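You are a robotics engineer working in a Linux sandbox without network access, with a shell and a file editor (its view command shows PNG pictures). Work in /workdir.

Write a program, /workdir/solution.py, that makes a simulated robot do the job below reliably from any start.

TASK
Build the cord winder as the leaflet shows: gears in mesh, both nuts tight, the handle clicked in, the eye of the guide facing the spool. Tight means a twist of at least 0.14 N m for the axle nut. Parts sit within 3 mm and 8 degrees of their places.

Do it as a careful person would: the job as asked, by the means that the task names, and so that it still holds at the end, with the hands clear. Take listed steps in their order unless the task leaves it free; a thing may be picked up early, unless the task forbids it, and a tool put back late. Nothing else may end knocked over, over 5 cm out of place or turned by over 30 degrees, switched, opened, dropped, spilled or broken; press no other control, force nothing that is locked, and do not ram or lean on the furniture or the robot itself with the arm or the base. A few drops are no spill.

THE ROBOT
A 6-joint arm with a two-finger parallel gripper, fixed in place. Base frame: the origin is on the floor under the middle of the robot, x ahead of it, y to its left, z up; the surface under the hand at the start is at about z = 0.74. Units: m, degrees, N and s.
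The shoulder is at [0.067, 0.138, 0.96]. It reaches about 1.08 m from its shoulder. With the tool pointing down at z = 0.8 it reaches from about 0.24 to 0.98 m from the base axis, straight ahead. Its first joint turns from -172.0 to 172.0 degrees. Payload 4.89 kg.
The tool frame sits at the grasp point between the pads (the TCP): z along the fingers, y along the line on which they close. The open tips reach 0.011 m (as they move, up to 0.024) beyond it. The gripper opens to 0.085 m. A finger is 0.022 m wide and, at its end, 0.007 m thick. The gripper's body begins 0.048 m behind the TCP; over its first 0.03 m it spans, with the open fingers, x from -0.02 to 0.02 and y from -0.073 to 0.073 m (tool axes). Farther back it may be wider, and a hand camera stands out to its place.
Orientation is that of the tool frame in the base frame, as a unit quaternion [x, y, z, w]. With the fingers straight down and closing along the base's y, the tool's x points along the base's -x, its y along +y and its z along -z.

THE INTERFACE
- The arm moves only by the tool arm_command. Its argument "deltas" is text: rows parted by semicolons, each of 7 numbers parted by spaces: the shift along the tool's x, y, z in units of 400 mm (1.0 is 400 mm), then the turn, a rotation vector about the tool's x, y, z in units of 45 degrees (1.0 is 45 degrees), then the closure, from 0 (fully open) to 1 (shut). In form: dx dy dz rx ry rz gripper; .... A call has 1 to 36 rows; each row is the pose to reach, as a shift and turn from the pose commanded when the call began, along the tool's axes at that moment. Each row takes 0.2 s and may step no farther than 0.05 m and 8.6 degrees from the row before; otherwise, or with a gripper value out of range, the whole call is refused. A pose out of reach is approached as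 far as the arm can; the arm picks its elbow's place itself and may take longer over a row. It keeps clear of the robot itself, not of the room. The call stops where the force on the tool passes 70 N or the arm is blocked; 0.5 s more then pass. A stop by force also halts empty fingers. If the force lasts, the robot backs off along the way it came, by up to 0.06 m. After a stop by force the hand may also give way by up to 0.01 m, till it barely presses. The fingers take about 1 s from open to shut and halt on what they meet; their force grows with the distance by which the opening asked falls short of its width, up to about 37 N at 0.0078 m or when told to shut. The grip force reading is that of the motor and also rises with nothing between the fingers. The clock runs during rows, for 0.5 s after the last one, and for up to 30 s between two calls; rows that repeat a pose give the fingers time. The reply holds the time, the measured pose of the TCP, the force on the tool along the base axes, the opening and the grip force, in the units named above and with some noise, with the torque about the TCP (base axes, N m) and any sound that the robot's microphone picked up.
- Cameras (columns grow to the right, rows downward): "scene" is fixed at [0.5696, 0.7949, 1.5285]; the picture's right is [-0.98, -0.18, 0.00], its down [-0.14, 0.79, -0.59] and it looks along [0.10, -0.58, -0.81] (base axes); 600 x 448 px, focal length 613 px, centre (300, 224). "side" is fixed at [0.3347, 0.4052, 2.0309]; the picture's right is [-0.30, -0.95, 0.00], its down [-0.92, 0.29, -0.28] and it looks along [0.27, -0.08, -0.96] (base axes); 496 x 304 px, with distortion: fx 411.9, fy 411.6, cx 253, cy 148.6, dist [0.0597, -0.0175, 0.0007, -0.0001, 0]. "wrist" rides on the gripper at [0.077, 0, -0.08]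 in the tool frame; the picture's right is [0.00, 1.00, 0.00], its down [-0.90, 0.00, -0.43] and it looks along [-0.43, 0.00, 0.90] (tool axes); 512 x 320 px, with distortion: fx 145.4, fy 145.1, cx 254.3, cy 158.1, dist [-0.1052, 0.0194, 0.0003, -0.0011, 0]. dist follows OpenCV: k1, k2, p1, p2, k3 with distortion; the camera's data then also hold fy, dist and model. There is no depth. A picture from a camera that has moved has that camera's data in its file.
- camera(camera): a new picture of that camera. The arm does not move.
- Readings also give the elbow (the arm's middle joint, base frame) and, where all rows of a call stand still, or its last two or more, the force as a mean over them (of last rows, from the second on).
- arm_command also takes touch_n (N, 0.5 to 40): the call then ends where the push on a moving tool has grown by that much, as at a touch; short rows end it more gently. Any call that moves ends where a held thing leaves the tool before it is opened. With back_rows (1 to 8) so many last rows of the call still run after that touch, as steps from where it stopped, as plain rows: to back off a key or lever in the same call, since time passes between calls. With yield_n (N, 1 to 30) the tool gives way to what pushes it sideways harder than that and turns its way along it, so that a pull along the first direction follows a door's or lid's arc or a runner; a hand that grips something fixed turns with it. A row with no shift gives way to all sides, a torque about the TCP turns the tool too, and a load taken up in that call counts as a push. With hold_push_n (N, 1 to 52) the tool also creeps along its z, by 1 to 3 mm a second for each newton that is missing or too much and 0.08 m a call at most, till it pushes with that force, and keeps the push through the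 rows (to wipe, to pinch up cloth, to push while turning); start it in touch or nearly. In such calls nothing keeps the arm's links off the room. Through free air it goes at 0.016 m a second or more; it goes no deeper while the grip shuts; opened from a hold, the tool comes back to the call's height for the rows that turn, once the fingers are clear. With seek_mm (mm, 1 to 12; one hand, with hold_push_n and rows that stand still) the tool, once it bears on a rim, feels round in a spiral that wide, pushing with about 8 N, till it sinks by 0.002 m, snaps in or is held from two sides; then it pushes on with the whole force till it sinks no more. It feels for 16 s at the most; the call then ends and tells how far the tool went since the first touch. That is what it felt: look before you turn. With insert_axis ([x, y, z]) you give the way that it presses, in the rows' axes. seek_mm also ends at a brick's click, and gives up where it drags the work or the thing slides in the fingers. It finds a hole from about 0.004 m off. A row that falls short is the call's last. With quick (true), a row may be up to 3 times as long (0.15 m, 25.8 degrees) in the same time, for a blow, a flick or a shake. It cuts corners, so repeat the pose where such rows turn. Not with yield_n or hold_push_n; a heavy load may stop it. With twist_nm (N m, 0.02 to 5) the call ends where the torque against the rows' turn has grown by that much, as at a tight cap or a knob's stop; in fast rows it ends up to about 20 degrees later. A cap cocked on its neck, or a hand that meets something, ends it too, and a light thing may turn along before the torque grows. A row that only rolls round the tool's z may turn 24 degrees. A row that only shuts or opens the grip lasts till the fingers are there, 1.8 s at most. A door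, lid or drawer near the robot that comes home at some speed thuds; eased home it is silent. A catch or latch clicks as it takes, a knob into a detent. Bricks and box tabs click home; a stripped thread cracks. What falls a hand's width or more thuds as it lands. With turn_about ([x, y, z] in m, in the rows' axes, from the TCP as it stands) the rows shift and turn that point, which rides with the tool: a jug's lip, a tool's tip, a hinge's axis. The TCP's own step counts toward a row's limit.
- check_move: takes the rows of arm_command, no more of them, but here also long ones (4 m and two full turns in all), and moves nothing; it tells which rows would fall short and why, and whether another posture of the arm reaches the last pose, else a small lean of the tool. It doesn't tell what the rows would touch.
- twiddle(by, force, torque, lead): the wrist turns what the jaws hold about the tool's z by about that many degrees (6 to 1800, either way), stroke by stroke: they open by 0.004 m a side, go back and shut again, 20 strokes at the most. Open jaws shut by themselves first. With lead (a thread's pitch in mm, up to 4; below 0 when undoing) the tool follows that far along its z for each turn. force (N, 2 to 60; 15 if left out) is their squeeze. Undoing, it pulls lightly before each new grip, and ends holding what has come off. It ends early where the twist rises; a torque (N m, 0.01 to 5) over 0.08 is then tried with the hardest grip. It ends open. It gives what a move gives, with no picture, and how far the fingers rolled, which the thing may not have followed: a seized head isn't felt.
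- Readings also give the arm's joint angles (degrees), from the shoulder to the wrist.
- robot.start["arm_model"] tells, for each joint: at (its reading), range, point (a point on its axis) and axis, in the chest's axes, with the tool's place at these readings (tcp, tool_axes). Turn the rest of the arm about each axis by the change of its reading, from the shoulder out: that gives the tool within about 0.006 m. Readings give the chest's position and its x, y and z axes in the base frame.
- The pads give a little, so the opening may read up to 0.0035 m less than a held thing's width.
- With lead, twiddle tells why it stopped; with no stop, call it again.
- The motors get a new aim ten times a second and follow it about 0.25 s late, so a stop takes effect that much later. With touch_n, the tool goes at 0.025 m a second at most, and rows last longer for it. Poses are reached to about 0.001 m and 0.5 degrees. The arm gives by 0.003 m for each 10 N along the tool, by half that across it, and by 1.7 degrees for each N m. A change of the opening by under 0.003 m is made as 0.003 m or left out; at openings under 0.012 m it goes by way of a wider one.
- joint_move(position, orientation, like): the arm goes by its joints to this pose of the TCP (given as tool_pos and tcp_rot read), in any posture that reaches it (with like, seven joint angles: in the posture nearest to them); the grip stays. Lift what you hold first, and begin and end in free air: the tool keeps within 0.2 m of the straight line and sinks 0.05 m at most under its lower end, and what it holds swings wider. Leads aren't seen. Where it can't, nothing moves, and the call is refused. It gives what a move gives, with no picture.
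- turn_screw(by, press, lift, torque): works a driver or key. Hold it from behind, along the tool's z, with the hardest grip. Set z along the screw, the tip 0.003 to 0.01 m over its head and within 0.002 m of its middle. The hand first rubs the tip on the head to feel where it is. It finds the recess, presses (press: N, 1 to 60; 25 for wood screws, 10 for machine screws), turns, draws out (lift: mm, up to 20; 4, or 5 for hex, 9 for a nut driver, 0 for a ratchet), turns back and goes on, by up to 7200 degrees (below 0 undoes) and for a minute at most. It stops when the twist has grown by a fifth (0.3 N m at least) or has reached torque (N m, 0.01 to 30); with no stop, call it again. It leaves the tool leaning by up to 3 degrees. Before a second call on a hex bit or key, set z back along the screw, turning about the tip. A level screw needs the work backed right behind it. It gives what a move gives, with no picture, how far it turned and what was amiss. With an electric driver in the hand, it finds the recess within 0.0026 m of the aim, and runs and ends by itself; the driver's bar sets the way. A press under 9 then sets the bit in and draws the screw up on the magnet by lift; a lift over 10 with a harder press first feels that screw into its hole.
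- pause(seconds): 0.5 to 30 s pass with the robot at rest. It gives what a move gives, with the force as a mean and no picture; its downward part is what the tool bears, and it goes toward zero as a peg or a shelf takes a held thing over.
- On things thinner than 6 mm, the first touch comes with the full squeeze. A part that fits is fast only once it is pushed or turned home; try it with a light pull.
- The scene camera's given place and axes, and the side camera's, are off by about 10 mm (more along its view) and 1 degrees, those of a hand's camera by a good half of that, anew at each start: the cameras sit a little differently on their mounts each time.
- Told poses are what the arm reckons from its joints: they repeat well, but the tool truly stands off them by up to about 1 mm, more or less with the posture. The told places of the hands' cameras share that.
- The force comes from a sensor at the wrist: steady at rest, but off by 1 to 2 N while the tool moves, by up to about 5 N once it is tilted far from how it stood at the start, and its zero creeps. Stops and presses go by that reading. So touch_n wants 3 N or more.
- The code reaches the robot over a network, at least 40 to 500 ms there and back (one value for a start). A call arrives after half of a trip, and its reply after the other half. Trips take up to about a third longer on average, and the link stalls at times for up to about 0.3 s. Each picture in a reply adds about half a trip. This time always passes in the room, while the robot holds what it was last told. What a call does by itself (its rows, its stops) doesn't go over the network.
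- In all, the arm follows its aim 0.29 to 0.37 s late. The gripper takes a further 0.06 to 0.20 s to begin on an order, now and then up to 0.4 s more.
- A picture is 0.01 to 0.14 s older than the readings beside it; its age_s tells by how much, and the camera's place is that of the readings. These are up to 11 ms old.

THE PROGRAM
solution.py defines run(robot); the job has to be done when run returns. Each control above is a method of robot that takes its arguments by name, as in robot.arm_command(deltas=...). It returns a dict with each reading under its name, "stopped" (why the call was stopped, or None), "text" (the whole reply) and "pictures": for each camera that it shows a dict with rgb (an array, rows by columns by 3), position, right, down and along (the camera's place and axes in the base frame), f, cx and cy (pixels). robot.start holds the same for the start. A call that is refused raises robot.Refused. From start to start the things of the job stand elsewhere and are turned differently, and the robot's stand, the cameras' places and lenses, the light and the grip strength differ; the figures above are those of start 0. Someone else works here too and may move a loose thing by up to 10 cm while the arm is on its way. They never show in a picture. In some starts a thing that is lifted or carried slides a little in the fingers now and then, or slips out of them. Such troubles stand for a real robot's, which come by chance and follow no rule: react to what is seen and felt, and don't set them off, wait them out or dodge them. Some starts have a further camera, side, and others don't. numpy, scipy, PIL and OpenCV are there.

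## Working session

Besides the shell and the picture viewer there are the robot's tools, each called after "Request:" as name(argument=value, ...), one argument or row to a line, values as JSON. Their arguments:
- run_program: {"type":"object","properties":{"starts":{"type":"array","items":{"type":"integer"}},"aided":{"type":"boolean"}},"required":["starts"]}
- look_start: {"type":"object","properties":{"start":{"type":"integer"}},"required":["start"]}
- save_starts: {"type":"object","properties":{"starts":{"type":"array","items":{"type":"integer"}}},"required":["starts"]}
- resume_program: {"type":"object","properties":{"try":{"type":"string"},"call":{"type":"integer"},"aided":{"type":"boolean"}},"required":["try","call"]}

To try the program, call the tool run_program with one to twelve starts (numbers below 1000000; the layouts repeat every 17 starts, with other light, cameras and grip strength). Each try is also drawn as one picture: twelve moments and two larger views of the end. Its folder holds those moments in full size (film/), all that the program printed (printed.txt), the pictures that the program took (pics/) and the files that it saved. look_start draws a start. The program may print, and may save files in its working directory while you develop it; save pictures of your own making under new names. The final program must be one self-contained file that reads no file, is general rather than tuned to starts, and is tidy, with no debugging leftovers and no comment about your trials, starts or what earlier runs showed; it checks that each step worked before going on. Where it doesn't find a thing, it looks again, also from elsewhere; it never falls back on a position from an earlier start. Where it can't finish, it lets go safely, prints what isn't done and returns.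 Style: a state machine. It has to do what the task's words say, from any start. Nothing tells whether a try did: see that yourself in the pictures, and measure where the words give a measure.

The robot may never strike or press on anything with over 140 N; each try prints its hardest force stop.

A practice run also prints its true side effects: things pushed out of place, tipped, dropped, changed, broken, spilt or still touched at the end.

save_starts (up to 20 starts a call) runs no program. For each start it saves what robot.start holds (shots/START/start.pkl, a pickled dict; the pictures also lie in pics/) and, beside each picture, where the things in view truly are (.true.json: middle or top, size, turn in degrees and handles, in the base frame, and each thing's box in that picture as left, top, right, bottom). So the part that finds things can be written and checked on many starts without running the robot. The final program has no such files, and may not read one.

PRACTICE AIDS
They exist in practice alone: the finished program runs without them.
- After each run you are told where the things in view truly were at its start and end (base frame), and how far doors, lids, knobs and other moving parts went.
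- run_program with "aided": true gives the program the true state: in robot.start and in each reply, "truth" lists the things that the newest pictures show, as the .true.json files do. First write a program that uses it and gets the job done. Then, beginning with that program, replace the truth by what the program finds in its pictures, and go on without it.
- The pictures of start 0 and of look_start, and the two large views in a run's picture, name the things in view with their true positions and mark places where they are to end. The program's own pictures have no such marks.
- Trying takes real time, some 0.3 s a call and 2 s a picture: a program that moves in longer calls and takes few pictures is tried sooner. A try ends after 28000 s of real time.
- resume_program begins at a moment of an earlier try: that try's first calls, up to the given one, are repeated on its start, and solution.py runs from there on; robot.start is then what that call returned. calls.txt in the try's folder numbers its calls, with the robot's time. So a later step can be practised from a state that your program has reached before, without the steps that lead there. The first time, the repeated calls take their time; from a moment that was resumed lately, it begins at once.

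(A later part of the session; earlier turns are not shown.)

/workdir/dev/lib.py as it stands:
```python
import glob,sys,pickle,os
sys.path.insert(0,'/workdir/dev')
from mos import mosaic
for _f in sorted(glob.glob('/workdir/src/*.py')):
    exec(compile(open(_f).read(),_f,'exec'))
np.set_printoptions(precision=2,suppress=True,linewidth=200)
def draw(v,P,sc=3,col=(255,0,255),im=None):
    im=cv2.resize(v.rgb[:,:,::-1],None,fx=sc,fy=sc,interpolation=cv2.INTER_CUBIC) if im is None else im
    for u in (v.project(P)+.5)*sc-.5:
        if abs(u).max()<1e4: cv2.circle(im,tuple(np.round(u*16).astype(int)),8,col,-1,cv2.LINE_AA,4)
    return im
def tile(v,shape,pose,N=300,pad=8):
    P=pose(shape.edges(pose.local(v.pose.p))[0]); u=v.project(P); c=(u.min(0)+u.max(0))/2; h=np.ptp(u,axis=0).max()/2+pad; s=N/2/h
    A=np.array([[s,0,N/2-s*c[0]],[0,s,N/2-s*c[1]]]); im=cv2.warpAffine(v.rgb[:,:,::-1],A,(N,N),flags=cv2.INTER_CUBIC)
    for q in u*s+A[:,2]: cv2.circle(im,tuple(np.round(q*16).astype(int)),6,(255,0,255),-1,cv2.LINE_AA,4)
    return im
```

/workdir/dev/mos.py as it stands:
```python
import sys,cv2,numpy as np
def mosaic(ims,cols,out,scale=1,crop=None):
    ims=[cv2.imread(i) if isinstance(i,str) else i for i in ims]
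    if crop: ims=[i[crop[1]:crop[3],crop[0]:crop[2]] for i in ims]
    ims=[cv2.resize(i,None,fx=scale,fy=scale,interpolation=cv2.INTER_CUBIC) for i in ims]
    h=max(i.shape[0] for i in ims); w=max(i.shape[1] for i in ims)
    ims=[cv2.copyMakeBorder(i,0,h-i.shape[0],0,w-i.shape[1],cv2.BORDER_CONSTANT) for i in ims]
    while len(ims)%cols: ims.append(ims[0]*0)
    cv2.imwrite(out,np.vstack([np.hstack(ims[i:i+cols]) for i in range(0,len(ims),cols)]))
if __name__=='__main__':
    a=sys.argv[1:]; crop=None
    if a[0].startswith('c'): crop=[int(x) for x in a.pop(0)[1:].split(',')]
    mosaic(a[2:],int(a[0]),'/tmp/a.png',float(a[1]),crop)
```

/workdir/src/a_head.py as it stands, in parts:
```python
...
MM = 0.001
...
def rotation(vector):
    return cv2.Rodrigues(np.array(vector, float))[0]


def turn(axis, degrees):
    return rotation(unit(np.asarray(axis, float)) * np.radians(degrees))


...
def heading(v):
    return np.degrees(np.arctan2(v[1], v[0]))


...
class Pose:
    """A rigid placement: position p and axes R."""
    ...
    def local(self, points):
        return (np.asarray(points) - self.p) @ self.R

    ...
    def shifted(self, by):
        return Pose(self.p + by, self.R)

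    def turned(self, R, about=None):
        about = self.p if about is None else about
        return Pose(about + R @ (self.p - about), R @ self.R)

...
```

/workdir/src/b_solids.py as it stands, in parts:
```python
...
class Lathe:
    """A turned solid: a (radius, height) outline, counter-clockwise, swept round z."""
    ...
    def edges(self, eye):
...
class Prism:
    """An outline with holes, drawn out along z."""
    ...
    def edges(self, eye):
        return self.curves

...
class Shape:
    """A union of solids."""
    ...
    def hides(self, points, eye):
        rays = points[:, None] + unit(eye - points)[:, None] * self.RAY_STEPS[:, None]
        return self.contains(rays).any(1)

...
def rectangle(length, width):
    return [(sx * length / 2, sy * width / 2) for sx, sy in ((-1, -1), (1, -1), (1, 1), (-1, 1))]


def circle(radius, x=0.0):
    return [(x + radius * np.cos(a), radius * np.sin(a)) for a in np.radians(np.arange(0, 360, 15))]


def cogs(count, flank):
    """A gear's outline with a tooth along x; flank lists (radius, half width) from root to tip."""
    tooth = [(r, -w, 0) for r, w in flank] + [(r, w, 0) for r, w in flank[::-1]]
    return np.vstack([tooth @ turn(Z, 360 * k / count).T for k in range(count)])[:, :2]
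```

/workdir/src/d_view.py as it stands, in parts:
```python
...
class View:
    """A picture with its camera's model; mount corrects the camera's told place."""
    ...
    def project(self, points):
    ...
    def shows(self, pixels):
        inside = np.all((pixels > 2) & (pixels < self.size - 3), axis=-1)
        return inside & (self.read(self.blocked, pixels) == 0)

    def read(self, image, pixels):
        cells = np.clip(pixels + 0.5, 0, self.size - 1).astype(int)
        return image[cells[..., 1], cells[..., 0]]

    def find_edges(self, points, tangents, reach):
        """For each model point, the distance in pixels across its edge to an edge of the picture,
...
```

View /tmp/a.png

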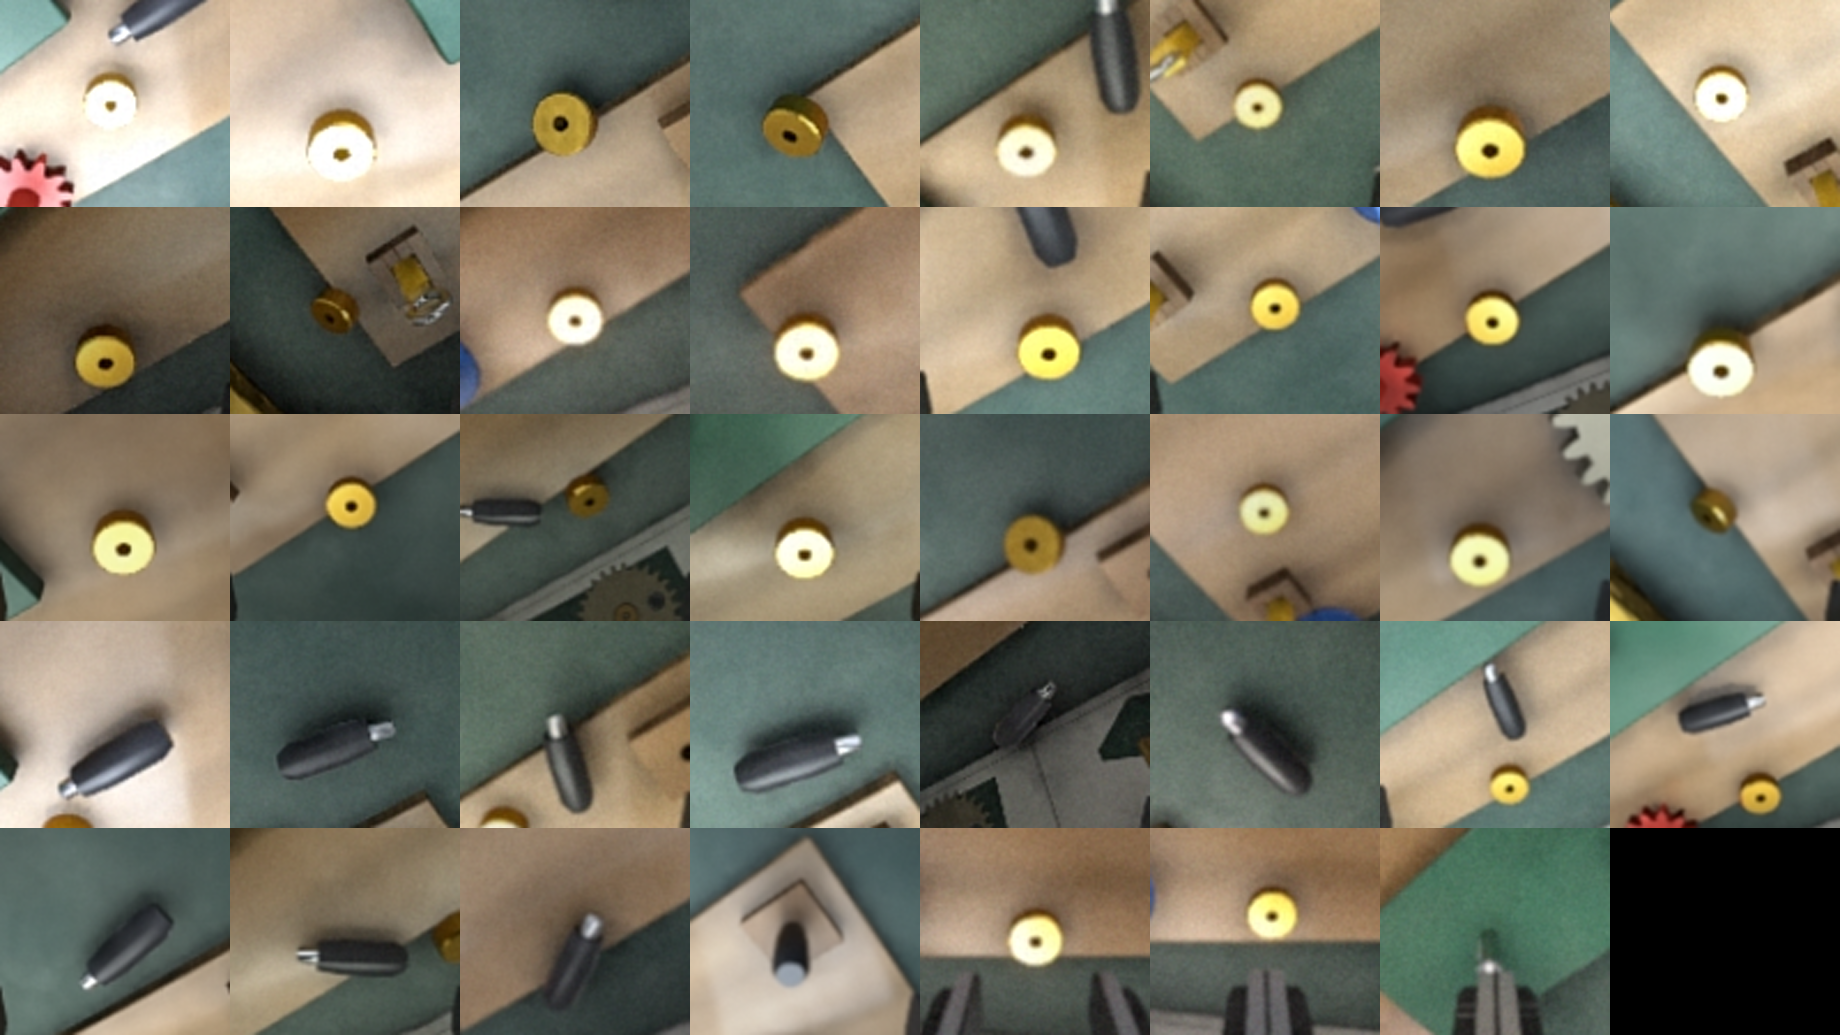

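```bash
cd /workdir && cat > src/c_models.py <<'EOF'
# ---------------------------------------------------------------- the winder
# The base's frame has its origin in the middle of its top, and x toward the guide's socket.

SHORT_AXLE = np.array([-48.0, 0, 0]) * MM
LONG_AXLE = np.array([28.6, 0, 0]) * MM
SOCKET = np.array([92.0, 0, 0]) * MM
HANDLE_STAND = np.array([-275.0, -20, -16]) * MM
GUIDE_STAND = np.array([270.0, 80, -16]) * MM
BOARD_MIDDLE = np.array([0, 40.0, -16]) * MM
BOARD_SIZE = np.array([620.0, 190]) * MM
TABLE_LEVEL = -25 * MM
CRANK_HOLE = np.array([-33.1, 0, 1]) * MM  # in the large gear's frame, where the handle's pin ends


def axle(at, shoulder):
    return Lathe([(0, 0), (5, 0), (5, shoulder), (2.9, shoulder), (2.9, shoulder + 11), (2, shoulder + 12),
                  (0, shoulder + 12)], at / MM)


def hub(radius, top):
    return Lathe([(5.2, 10), (radius, 10), (radius, top - 1), (radius - 1, top), (6.2, top), (5.2, top - 1)])


FIXTURE = Shape(
    Prism([rectangle(229.4, 89.4)], -16, -1, step=4),
    Prism([rectangle(619.2, 189.2)], -25, -16.4, BOARD_MIDDLE[:2] / MM, step=8),
    Prism([rectangle(20.8, 20.8), rectangle(13.1, 13.1)], -1, 16, SOCKET[:2] / MM, step=2),
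    Prism([rectangle(40, 40), circle(4.8)], -16, -8, HANDLE_STAND[:2] / MM, step=4),
    Prism([rectangle(30, 30), rectangle(14.5, 14.5)], -16, -2, GUIDE_STAND[:2] / MM, step=4),
    axle(SHORT_AXLE, 28.5), axle(LONG_AXLE, 62.5))

LARGE_GEAR_SHAPE = Shape(
    Prism([cogs(26, [(47.6, 3.5), (51.5, 2.8), (55.3, 1.3)]), circle(4.05, CRANK_HOLE[0] / MM), circle(5.2)],
          0, 10, step=3), hub(12, 28))
SMALL_GEAR_SHAPE = Shape(
    Prism([cogs(12, [(19.5, 3.5), (23.5, 2.8), (27.2, 1.3)]), circle(5.2)], 0, 10, step=2), hub(8.9, 62))
SPOOL_SHAPE = Shape(Lathe(
    [(9.4, 0.3), (27, 0.3), (27, 3), (14, 3), (14, 45), (27, 45), (27, 47.7), (9.4, 47.7)], step=2))
NUT_SHAPE = Shape(Lathe([(3.1, 0.4), (12.8, 0.4), (12.8, 11.6), (3.1, 11.6)]))
HANDLE_SHAPE = Shape(Lathe(
    [(0, 0), (3.8, 0), (3.9, 9), (7, 9), (8.4, 21), (8.4, 43), (5.5, 49), (0, 49)]))
GUIDE_SHAPE = Shape(
    Prism([rectangle(11.7, 11.7)], 0, 45),
    Lathe([(7, -1), (10.1, -1), (10.1, 1), (7, 1)], (0, 0, 54), turn(Y, 90), step=3))


EOF
cat > src/e_fit.py <<'EOF'
# ---------------------------------------------------------------- fitting shapes to pictures

def seen_edges(view, shape, pose, others=()):
    """The shape's edges in the base frame, without those that the hand or other things hide."""
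    points, tangents = shape.edges(pose.local(view.pose.p))
    points, tangents = pose(points), tangents @ pose.R.T
    seen = view.shows(view.project(points))
    for other, place in others:
        seen[seen] = ~other.hides(place.local(points[seen]), place.local(view.pose.p))
    return points[seen], tangents[seen]


def edge_weights(offsets, contrast, reach):
    return np.clip(contrast / 14, 0, 1) ** 2 / (1 + (offsets / (reach / 4)) ** 2) ** 2


def calibrate(views, base, mount, reaches):
    """Fits the base's pose and the camera's mount together to the fixture's edges."""
    stiffness = np.r_[np.zeros(4), np.full(3, 1 / 0.006 ** 2), np.full(3, 1 / 0.01 ** 2)]
    for reach in reaches:
        off_mount = np.r_[np.zeros(4), mount.p, Rotation.from_matrix(mount.R).as_rotvec()]
        normal, pull, misses = np.diag(stiffness), -stiffness * off_mount, []
        for view in views:
            view.pose = view.told @ mount
            points, tangents = seen_edges(view, FIXTURE, base)
            offsets, contrast, slopes = view.find_edges(points, tangents, reach)
            jacobian = np.column_stack([slopes, np.cross(points - base.p, slopes)[:, 2], -slopes @ view.pose.R,
                                        -np.cross(points - view.pose.p, slopes) @ view.pose.R])
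            weighted = jacobian.T * edge_weights(offsets, contrast, reach)
            normal, pull = normal + weighted @ jacobian, pull + weighted @ offsets
            misses.append(np.abs(offsets))
        step = np.linalg.solve(normal + np.eye(10), pull)
        base = base.turned(rotation(step[3] * Z)).shifted(step[:3])
        mount = mount @ Pose(step[4:7], rotation(step[7:]))
    for view in views:
        view.pose = view.told @ mount
    return base, mount, np.median(np.concatenate(misses))


def tints(view, cast=(0, 0)):
    """Per pixel, the logarithms of red and of blue over green, less the camera's colour cast."""
    level = np.log(view.smooth + 6)
    return level[..., 0] - level[..., 1] - cast[0], level[..., 2] - level[..., 1] - cast[1]


def find_base(view, table):
    """A rough pose of the base, as a green oblong on a wooden board, and how well that matches."""
    cell = 0.006
    grid = np.mgrid[-110:111, -110:111].transpose(1, 2, 0) * cell + view.pose.p[:2] + [0.15, 0]
    pixels = view.project(np.dstack([grid, np.full(grid.shape[:2], table - TABLE_LEVEL / 2)]))
    warmth = np.clip(view.read(tints(view)[0], pixels), -0.45, 0.25)
    warmth = np.where(view.shows(pixels), warmth, -0.15).astype(np.float32)
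    patch = np.mgrid[-60:61, -60:61].transpose(1, 2, 0) * cell
    best = (-1.0, None)
    for angle in range(0, 360, 3):
        q = patch @ turn(Z, angle)[:2, :2]
        outside = (np.abs(q - BOARD_MIDDLE[:2]) - BOARD_SIZE / 2).max(-1)
        green = np.all(np.abs(q) < [0.115, 0.045], axis=-1)
        wood, rim = (outside < 0) & ~green, (outside > 0) & (outside < 0.03)
        pattern = wood / wood.sum() - green / green.sum() / 2 - rim / rim.sum() / 2
        match = cv2.matchTemplate(warmth, pattern.astype(np.float32), cv2.TM_CCORR)
        i, j = np.unravel_index(match.argmax(), match.shape)
        if match[i, j] > best[0]:
            best = (match[i, j], Pose([*grid[i + 60, j + 60], table - TABLE_LEVEL], turn(Z, angle)))
    return best


EOF
cat > dev/t_cal.py <<'EOF'
from lib import *
import time
cv2.setNumThreads(1)
out={}
for s in (17,18,19,20,21,22,23,24,26,27,29,31):
    L=pickle.load(open(f'../runs/007_start{s}/log.pkl','rb'))
    V=[View(l[1]) for l in L[:7]]
    bl=np.zeros((320,512),np.uint8); bl[215:]=1; bl[170:,:215]=1; bl[170:,295:]=1
    for v in V: v.blocked=bl
    t=time.time(); sc,b0=find_base(V[0],.74); t1=time.time()
    b1,m,e1=calibrate(V[:1],b0,Pose(),(6,4,3,2))
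    b,m,e=calibrate(V,b1,Pose(),(12,9,6,4,3,2,2,1.5,1.5)); t2=time.time()
    g=np.array([t for t in L[0][3] if 'guide' in t['name']][0]['centre'])+[-.0803,.27,0]; g[2]=.765
    P=b(np.array([[x,y,0] for x in np.arange(-.1,.07,.01) for y in (-.03,.03)])); Q=b(np.array([[x,y,-.016] for x in np.arange(-.25,.25,.01) for y in (.07,.1,.12)])); Tt=b(np.array([[x,y,-.025] for x in np.arange(-.25,.25,.01) for y in (-.08,-.1)]))
    col=[[np.median(v.read(c,v.project(p))) for p in (P,Q,Tt) for c in tints(v)] for v in (V[0],V[5])]
    print(s,'%.2f'%sc,(b0.p-g)*1e3,(b1.p-g)*1e3,(b.p-g)*1e3,'%.2f e %.2f'%(heading(b.R[:,0]),e),m.p*1e3,'%.1f %.1f'%(t1-t,t2-t1)); print('     ',np.array(col[0]),np.array(col[1]))
    out[s]=(b.p,b.R,m.p,m.R)
pickle.dump(out,open('cal007.pkl','wb'))
print([t for t in L[0][3] if 'leaf' in t['name']])
EOF
cd dev && python3 t_cal.py
```

```text
17 0.32 [-6.5  2.7  0. ] [-10.15  -2.26   3.69] [-6.76 -0.91  2.72] -90.01 e 0.63 [ 1.53 -1.6   3.09] 0.3 1.4
      [-0.38 -0.09  0.07 -0.09 -0.21 -0.  ] [-0.36 -0.07  0.09 -0.11 -0.25 -0.01]
18 0.35 [-7.7  1.   0. ] [-9.07 -2.65  3.17] [-5.86 -3.19 -0.89] -89.93 e 0.40 [ 0.35 -1.39  7.07] 0.3 1.4
      [-0.38 -0.14  0.14 -0.23 -0.22 -0.05] [-0.32 -0.11  0.14 -0.19 -0.22 -0.05]
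19 0.34 [9.5 0.4 0. ] [ 6.21 -1.85  0.71] [ 4.15 -3.29  0.2 ] -89.99 e 0.38 [-0.57  1.11 -1.11] 0.3 1.3
      [-0.32 -0.19  0.15 -0.3  -0.17 -0.12] [-0.31 -0.18  0.15 -0.29 -0.19 -0.12]
20 0.32 [-14.4   8.3   0. ] [-13.82   1.29   2.86] [-9.43  1.16  0.92] -89.88 e 0.57 [0.93 1.29 5.3 ] 0.3 1.4
      [-0.34 -0.12  0.12 -0.21 -0.21 -0.05] [-0.37 -0.12  0.1  -0.18 -0.24 -0.06]
21 0.27 [ 5.6 -0.6  0. ] [ 6.46 -1.91  1.68] [ 3.74 -3.33 -0.31] -90.00 e 0.34 [-1.12 -0.53  0.53] 0.3 1.4
      [-0.17 -0.12  0.12 -0.2  -0.2  -0.12] [-0.39 -0.2   0.12 -0.21 -0.21 -0.11]
22 0.27 [1.9 1.4 0. ] [-3.63  1.85  2.92] [-2.1   3.23  1.16] -89.92 e 0.37 [ 0.77 -0.29  4.51] 0.3 1.3
      [-0.18 -0.12  0.17 -0.2  -0.13 -0.09] [-0.37 -0.18  0.17 -0.21 -0.17 -0.09]
23 0.37 [ 0. 13.  0.] [-0.93  8.21  0.76] [-1.31  3.89  1.64] -90.00 e 0.45 [-1.96 -1.02  0.05] 0.3 1.4
      [-0.39 -0.13  0.14 -0.24 -0.23 -0.05] [-0.34 -0.1   0.13 -0.22 -0.23 -0.04]
24 0.31 [7.5 8.7 0. ] [ 2.68 -0.32 -2.9 ] [ 1.18 -1.18 -4.05] -90.13 e 0.84 [ 0.93 -0.55  4.06] 0.3 1.4
      [-0.28 -0.12  0.15 -0.25 -0.17 -0.05] [-0.34 -0.14  0.15 -0.22 -0.22 -0.06]
26 0.34 [-8.2  8.8  0. ] [-3.36  5.53 -0.73] [-3.95  2.88 -0.93] -89.96 e 0.37 [-0.3  -0.04 -0.06] 0.3 1.2
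      [-0.32 -0.13  0.15 -0.25 -0.2  -0.06] [-0.34 -0.13  0.14 -0.22 -0.22 -0.06]
27 0.29 [-3.5 -1.8  0. ] [ 6.4  -1.95 -4.42] [ 3.25 -3.35 -0.81] -89.99 e 0.34 [-1.75  3.85 -4.5 ] 0.3 1.2
      [-0.28 -0.17  0.12 -0.26 -0.2  -0.12] [-0.42 -0.21  0.11 -0.23 -0.23 -0.12]
29 0.32 [-2.5  6.   0. ] [1.09 2.28 1.76] [ 0.29 -0.14  0.31] -90.03 e 0.33 [-1.28 -1.67  0.55] 0.3 1.2
      [-0.27 -0.11  0.17 -0.24 -0.17 -0.05] [-0.29 -0.12  0.17 -0.22 -0.2  -0.06]
31 0.29 [ 1.2 -6.5  0. ] [ 2.49 -5.94 -1.78] [ 3.18 -3.52  0.03] -89.96 e 0.36 [ 0.66  2.86 -0.63] 0.3 1.2
      [-0.3  -0.06  0.11 -0.18 -0.21  0.  ] [-0.38 -0.08  0.09 -0.14 -0.24 -0.01]
[]
```

```bash
cd /workdir; ls; ls src dev runs; wc -l src/*.py dev/*.py; cat src/a_head.py src/b_solids.py src/c_models.py
```

```text
dev
pics
runs
shots
solution.py
src
start0
dev:
base0.py
base1.py
cal007.pkl
core0.py
lib.py
m1.py
m2.py
m3.py
m4.py
mos.py
t_cal.py

runs:
002_start0
003_start0
004_start13
005_start13
006_start0
006_start1
006_start2
006_start3
007_start17
007_start18
007_start19
007_start20
007_start21
007_start22
007_start23
007_start24
007_start26
007_start27
007_start29
007_start31

src:
a_head.py
b_solids.py
c_models.py
d_view.py
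e_fit.py
   94 src/a_head.py
  145 src/b_solids.py
   46 src/c_models.py
   67 src/d_view.py
   67 src/e_fit.py
   29 dev/base0.py
   66 dev/base1.py
   48 dev/core0.py
   16 dev/lib.py
   26 dev/m1.py
   34 dev/m2.py
   19 dev/m3.py
   43 dev/m4.py
   13 dev/mos.py
   19 dev/t_cal.py
  732 total
"""Builds the cord winder of the leaflet.

A state machine takes each part through the same states: locate it, pick it up, set it upright if
it lies on its side, mount it, and verify the result. Everything is measured with the wrist camera,
whose mount is calibrated on the winder base, by fitting models of the parts to edges in its pictures.
Lengths are in metres and angles in degrees; shapes are drawn in millimetres.
"""
import cv2
import numpy as np
from scipy.spatial import cKDTree
from scipy.spatial.transform import Rotation

MM = 0.001
X, Y, Z = np.eye(3)
DOWN = np.diag([-1.0, 1.0, -1.0])


# ---------------------------------------------------------------- geometry

def unit(v):
    return v / (np.linalg.norm(v, axis=-1, keepdims=True) + 1e-12)


def rotation(vector):
    return cv2.Rodrigues(np.array(vector, float))[0]


def turn(axis, degrees):
    return rotation(unit(np.asarray(axis, float)) * np.radians(degrees))


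def angle_between(a, b):
    return np.degrees(np.arccos(np.clip(unit(a) @ unit(b), -1, 1)))


def swing(a, b):
    """The shortest rotation that takes direction a to direction b."""
    axis = np.cross(a, b)
    if np.linalg.norm(axis) < 1e-9:
        axis = np.cross(a, X if abs(a[0]) < 0.9 else Y)
    return turn(axis, angle_between(a, b))


def heading(v):
    return np.degrees(np.arctan2(v[1], v[0]))


def wrap(degrees, period=360.0):
    return (degrees + period / 2) % period - period / 2


class Pose:
    """A rigid placement: position p and axes R."""

    def __init__(self, p=(0, 0, 0), R=np.eye(3)):
        self.p, self.R = np.array(p, float), np.array(R, float)

    def __matmul__(self, other):
        return Pose(self.p + self.R @ other.p, self.R @ other.R)

    def __call__(self, points):
        return np.asarray(points) @ self.R.T + self.p

    def local(self, points):
        return (np.asarray(points) - self.p) @ self.R

    def inverse(self):
        return Pose(-self.p @ self.R, self.R.T)

    def shifted(self, by):
        return Pose(self.p + by, self.R)

    def turned(self, R, about=None):
        about = self.p if about is None else about
        return Pose(about + R @ (self.p - about), R @ self.R)

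    def toward(self, other, share):
        vector = Rotation.from_matrix(other.R @ self.R.T).as_rotvec()
        return Pose(self.p + share * (other.p - self.p), rotation(share * vector) @ self.R)

    def gap(self, other):
        """Distance and angle to another pose."""
        cosine = (np.trace(self.R.T @ other.R) - 1) / 2
        return np.linalg.norm(other.p - self.p), np.degrees(np.arccos(np.clip(cosine, -1, 1)))

    @property
    def axis(self):
        return self.R[:, 2]

    @property
    def tilt(self):
        return angle_between(self.axis, Z)


# ---------------------------------------------------------------- shapes

class Section:
    """A flat region given by an outline and its holes, with a fast inside test."""

    def __init__(self, outlines):
        corners = np.vstack(outlines)
        self.cell = np.ptp(corners, axis=0).max() / 800
        self.origin = corners.min(0) - 2 * self.cell
        self.limit = (np.ptp(corners, axis=0) / self.cell).astype(int) + 4
        self.grid = np.zeros(self.limit[::-1] + 1, np.uint8)
        cv2.fillPoly(self.grid, [self.cells(o) for o in outlines], 1)

    def cells(self, points):
        return np.clip((points - self.origin) / self.cell + 0.5, 0, self.limit).astype(np.int32)

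    def contains(self, points):
        cells = self.cells(points)
        return self.grid[cells[..., 1], cells[..., 0]] > 0


def along(a, b, step):
    """Evenly spaced points on a segment, and its direction at each."""
    count = max(1, round(np.linalg.norm(b - a) / step))
    share = (np.arange(count) + 0.5) / count
    return a + share[:, None] * (b - a), np.tile(unit(b - a), (count, 1))


def around(radius, height, step):
    """Evenly spaced points on a circle about z, and its direction at each."""
    a = np.linspace(0, 2 * np.pi, max(12, round(2 * np.pi * radius / step)), endpoint=False)
    return (np.column_stack([radius * np.cos(a), radius * np.sin(a), np.full(len(a), height)]),
            np.column_stack([-np.sin(a), np.cos(a), np.zeros(len(a))]))


def joined(curves):
    return tuple(np.vstack(column) for column in zip(*curves))


def sides(outline):
    return zip(outline, np.roll(outline, -1, axis=0))


class Lathe:
    """A turned solid: a (radius, height) outline, counter-clockwise, swept round z."""

    def __init__(self, outline, at=(0, 0, 0), axes=np.eye(3), step=1.5):
        self.outline, self.step = np.array(outline, float) * MM, step * MM
        self.frame = Pose(np.array(at) * MM, axes)
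        self.section = Section([self.outline])
        self.rims = joined([around(r, z, self.step) for r, z in self.outline if r > 0])

    def contains(self, points):
        q = self.frame.local(points)
        return self.section.contains(np.stack([np.hypot(q[..., 0], q[..., 1]), q[..., 2]], -1))

    def edges(self, eye):
        eye = self.frame.local(eye)
        curves = [self.rims]
        for (r0, z0), (r1, z1) in sides(self.outline):
            if z1 - z0 < self.step:
                continue
            cosine = (r0 + (r1 - r0) / (z1 - z0) * (eye[2] - z0)) / (np.hypot(eye[0], eye[1]) + 1e-9)
            for sign in (-1, 1) if abs(cosine) < 1 else ():
                a = np.arctan2(eye[1], eye[0]) + sign * np.arccos(cosine)
                out = np.array([np.cos(a), np.sin(a), 0])
                curves.append(along(r0 * out + z0 * Z, r1 * out + z1 * Z, self.step))
        points, tangents = joined(curves)
        return self.frame(points), tangents @ self.frame.R.T

    def skin(self, step):
        rings = np.vstack([self.outline] + [along(a, b, step)[0] for a, b in sides(self.outline)])
        return self.frame(np.vstack([around(r, z, step)[0] for r, z in rings]))


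class Prism:
    """An outline with holes, drawn out along z."""

    def __init__(self, outlines, bottom, top, at=(0, 0), step=1.5):
        self.outlines = [(np.array(o, float) + at) * MM for o in outlines]
        self.bottom, self.top = bottom * MM, top * MM
        self.section = Section(self.outlines)
        curves = [along(np.r_[a, z], np.r_[b, z], step * MM)
                  for o in self.outlines for a, b in sides(o) for z in (self.bottom, self.top)]
        if len(self.outlines[0]) == 4:
            curves += [along(np.r_[a, self.bottom], np.r_[a, self.top], step * MM) for a in self.outlines[0]]
        self.curves = joined(curves)

    def contains(self, points):
        height = points[..., 2]
        return (height > self.bottom) & (height < self.top) & self.section.contains(points[..., :2])

    def edges(self, eye):
        return self.curves

    def skin(self, step):
        low, high = self.outlines[0].min(0), self.outlines[0].max(0)
        face = np.mgrid[low[0]:high[0]:step, low[1]:high[1]:step].reshape(2, -1).T
        face = face[self.section.contains(face)]
        wall = np.vstack([along(a, b, step)[0] for o in self.outlines for a, b in sides(o)])
        levels = np.linspace(self.bottom, self.top, int((self.top - self.bottom) / step) + 2)
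        layers = [(face, self.bottom), (face, self.top)] + [(wall, z) for z in levels]
        return np.vstack([np.column_stack([xy, np.full(len(xy), z)]) for xy, z in layers])


class Shape:
    """A union of solids."""

    RAY_STEPS = np.r_[0.8, 1.5, np.arange(2.5, 70, 2.5)] * MM

    def __init__(self, *solids):
        self.solids = solids

    def contains(self, points):
        return np.any([solid.contains(points) for solid in self.solids], axis=0)

    def hides(self, points, eye):
        rays = points[:, None] + unit(eye - points)[:, None] * self.RAY_STEPS[:, None]
        return self.contains(rays).any(1)

    def edges(self, eye):
        """Points and directions of the edges that can be seen from the eye."""
        points, tangents = joined([solid.edges(eye) for solid in self.solids])
        aside = unit(np.cross(tangents, eye - points)) * 0.3 * MM
        seen = ~(self.hides(points + aside, eye) & self.hides(points - aside, eye))
        return points[seen], tangents[seen]

    def skin(self, step):
        return np.vstack([solid.skin(step) for solid in self.solids])


def rectangle(length, width):
    return [(sx * length / 2, sy * width / 2) for sx, sy in ((-1, -1), (1, -1), (1, 1), (-1, 1))]


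def circle(radius, x=0.0):
    return [(x + radius * np.cos(a), radius * np.sin(a)) for a in np.radians(np.arange(0, 360, 15))]


def cogs(count, flank):
    """A gear's outline with a tooth along x; flank lists (radius, half width) from root to tip."""
    tooth = [(r, -w, 0) for r, w in flank] + [(r, w, 0) for r, w in flank[::-1]]
    return np.vstack([tooth @ turn(Z, 360 * k / count).T for k in range(count)])[:, :2]


# ---------------------------------------------------------------- the winder
# The base's frame has its origin in the middle of its top, and x toward the guide's socket.

SHORT_AXLE = np.array([-48.0, 0, 0]) * MM
LONG_AXLE = np.array([28.6, 0, 0]) * MM
SOCKET = np.array([92.0, 0, 0]) * MM
HANDLE_STAND = np.array([-275.0, -20, -16]) * MM
GUIDE_STAND = np.array([270.0, 80, -16]) * MM
BOARD_MIDDLE = np.array([0, 40.0, -16]) * MM
BOARD_SIZE = np.array([620.0, 190]) * MM
TABLE_LEVEL = -25 * MM
CRANK_HOLE = np.array([-33.1, 0, 1]) * MM  # in the large gear's frame, where the handle's pin ends


def axle(at, shoulder):
    return Lathe([(0, 0), (5, 0), (5, shoulder), (2.9, shoulder), (2.9, shoulder + 11), (2, shoulder + 12),
                  (0, shoulder + 12)], at / MM)


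def hub(radius, top):
    return Lathe([(5.2, 10), (radius, 10), (radius, top - 1), (radius - 1, top), (6.2, top), (5.2, top - 1)])


FIXTURE = Shape(
    Prism([rectangle(229.4, 89.4)], -16, -1, step=4),
    Prism([rectangle(619.2, 189.2)], -25, -16.4, BOARD_MIDDLE[:2] / MM, step=8),
    Prism([rectangle(20.8, 20.8), rectangle(13.1, 13.1)], -1, 16, SOCKET[:2] / MM, step=2),
    Prism([rectangle(40, 40), circle(4.8)], -16, -8, HANDLE_STAND[:2] / MM, step=4),
    Prism([rectangle(30, 30), rectangle(14.5, 14.5)], -16, -2, GUIDE_STAND[:2] / MM, step=4),
    axle(SHORT_AXLE, 28.5), axle(LONG_AXLE, 62.5))

LARGE_GEAR_SHAPE = Shape(
    Prism([cogs(26, [(47.6, 3.5), (51.5, 2.8), (55.3, 1.3)]), circle(4.05, CRANK_HOLE[0] / MM), circle(5.2)],
          0, 10, step=3), hub(12, 28))
SMALL_GEAR_SHAPE = Shape(
    Prism([cogs(12, [(19.5, 3.5), (23.5, 2.8), (27.2, 1.3)]), circle(5.2)], 0, 10, step=2), hub(8.9, 62))
SPOOL_SHAPE = Shape(Lathe(
    [(9.4, 0.3), (27, 0.3), (27, 3), (14, 3), (14, 45), (27, 45), (27, 47.7), (9.4, 47.7)], step=2))
NUT_SHAPE = Shape(Lathe([(3.1, 0.4), (12.8, 0.4), (12.8, 11.6), (3.1, 11.6)]))
HANDLE_SHAPE = Shape(Lathe(
    [(0, 0), (3.8, 0), (3.9, 9), (7, 9), (8.4, 21), (8.4, 43), (5.5, 49), (0, 49)]))
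GUIDE_SHAPE = Shape(
    Prism([rectangle(11.7, 11.7)], 0, 45),
    Lathe([(7, -1), (10.1, -1), (10.1, 1), (7, 1)], (0, 0, 54), turn(Y, 90), step=3))
```

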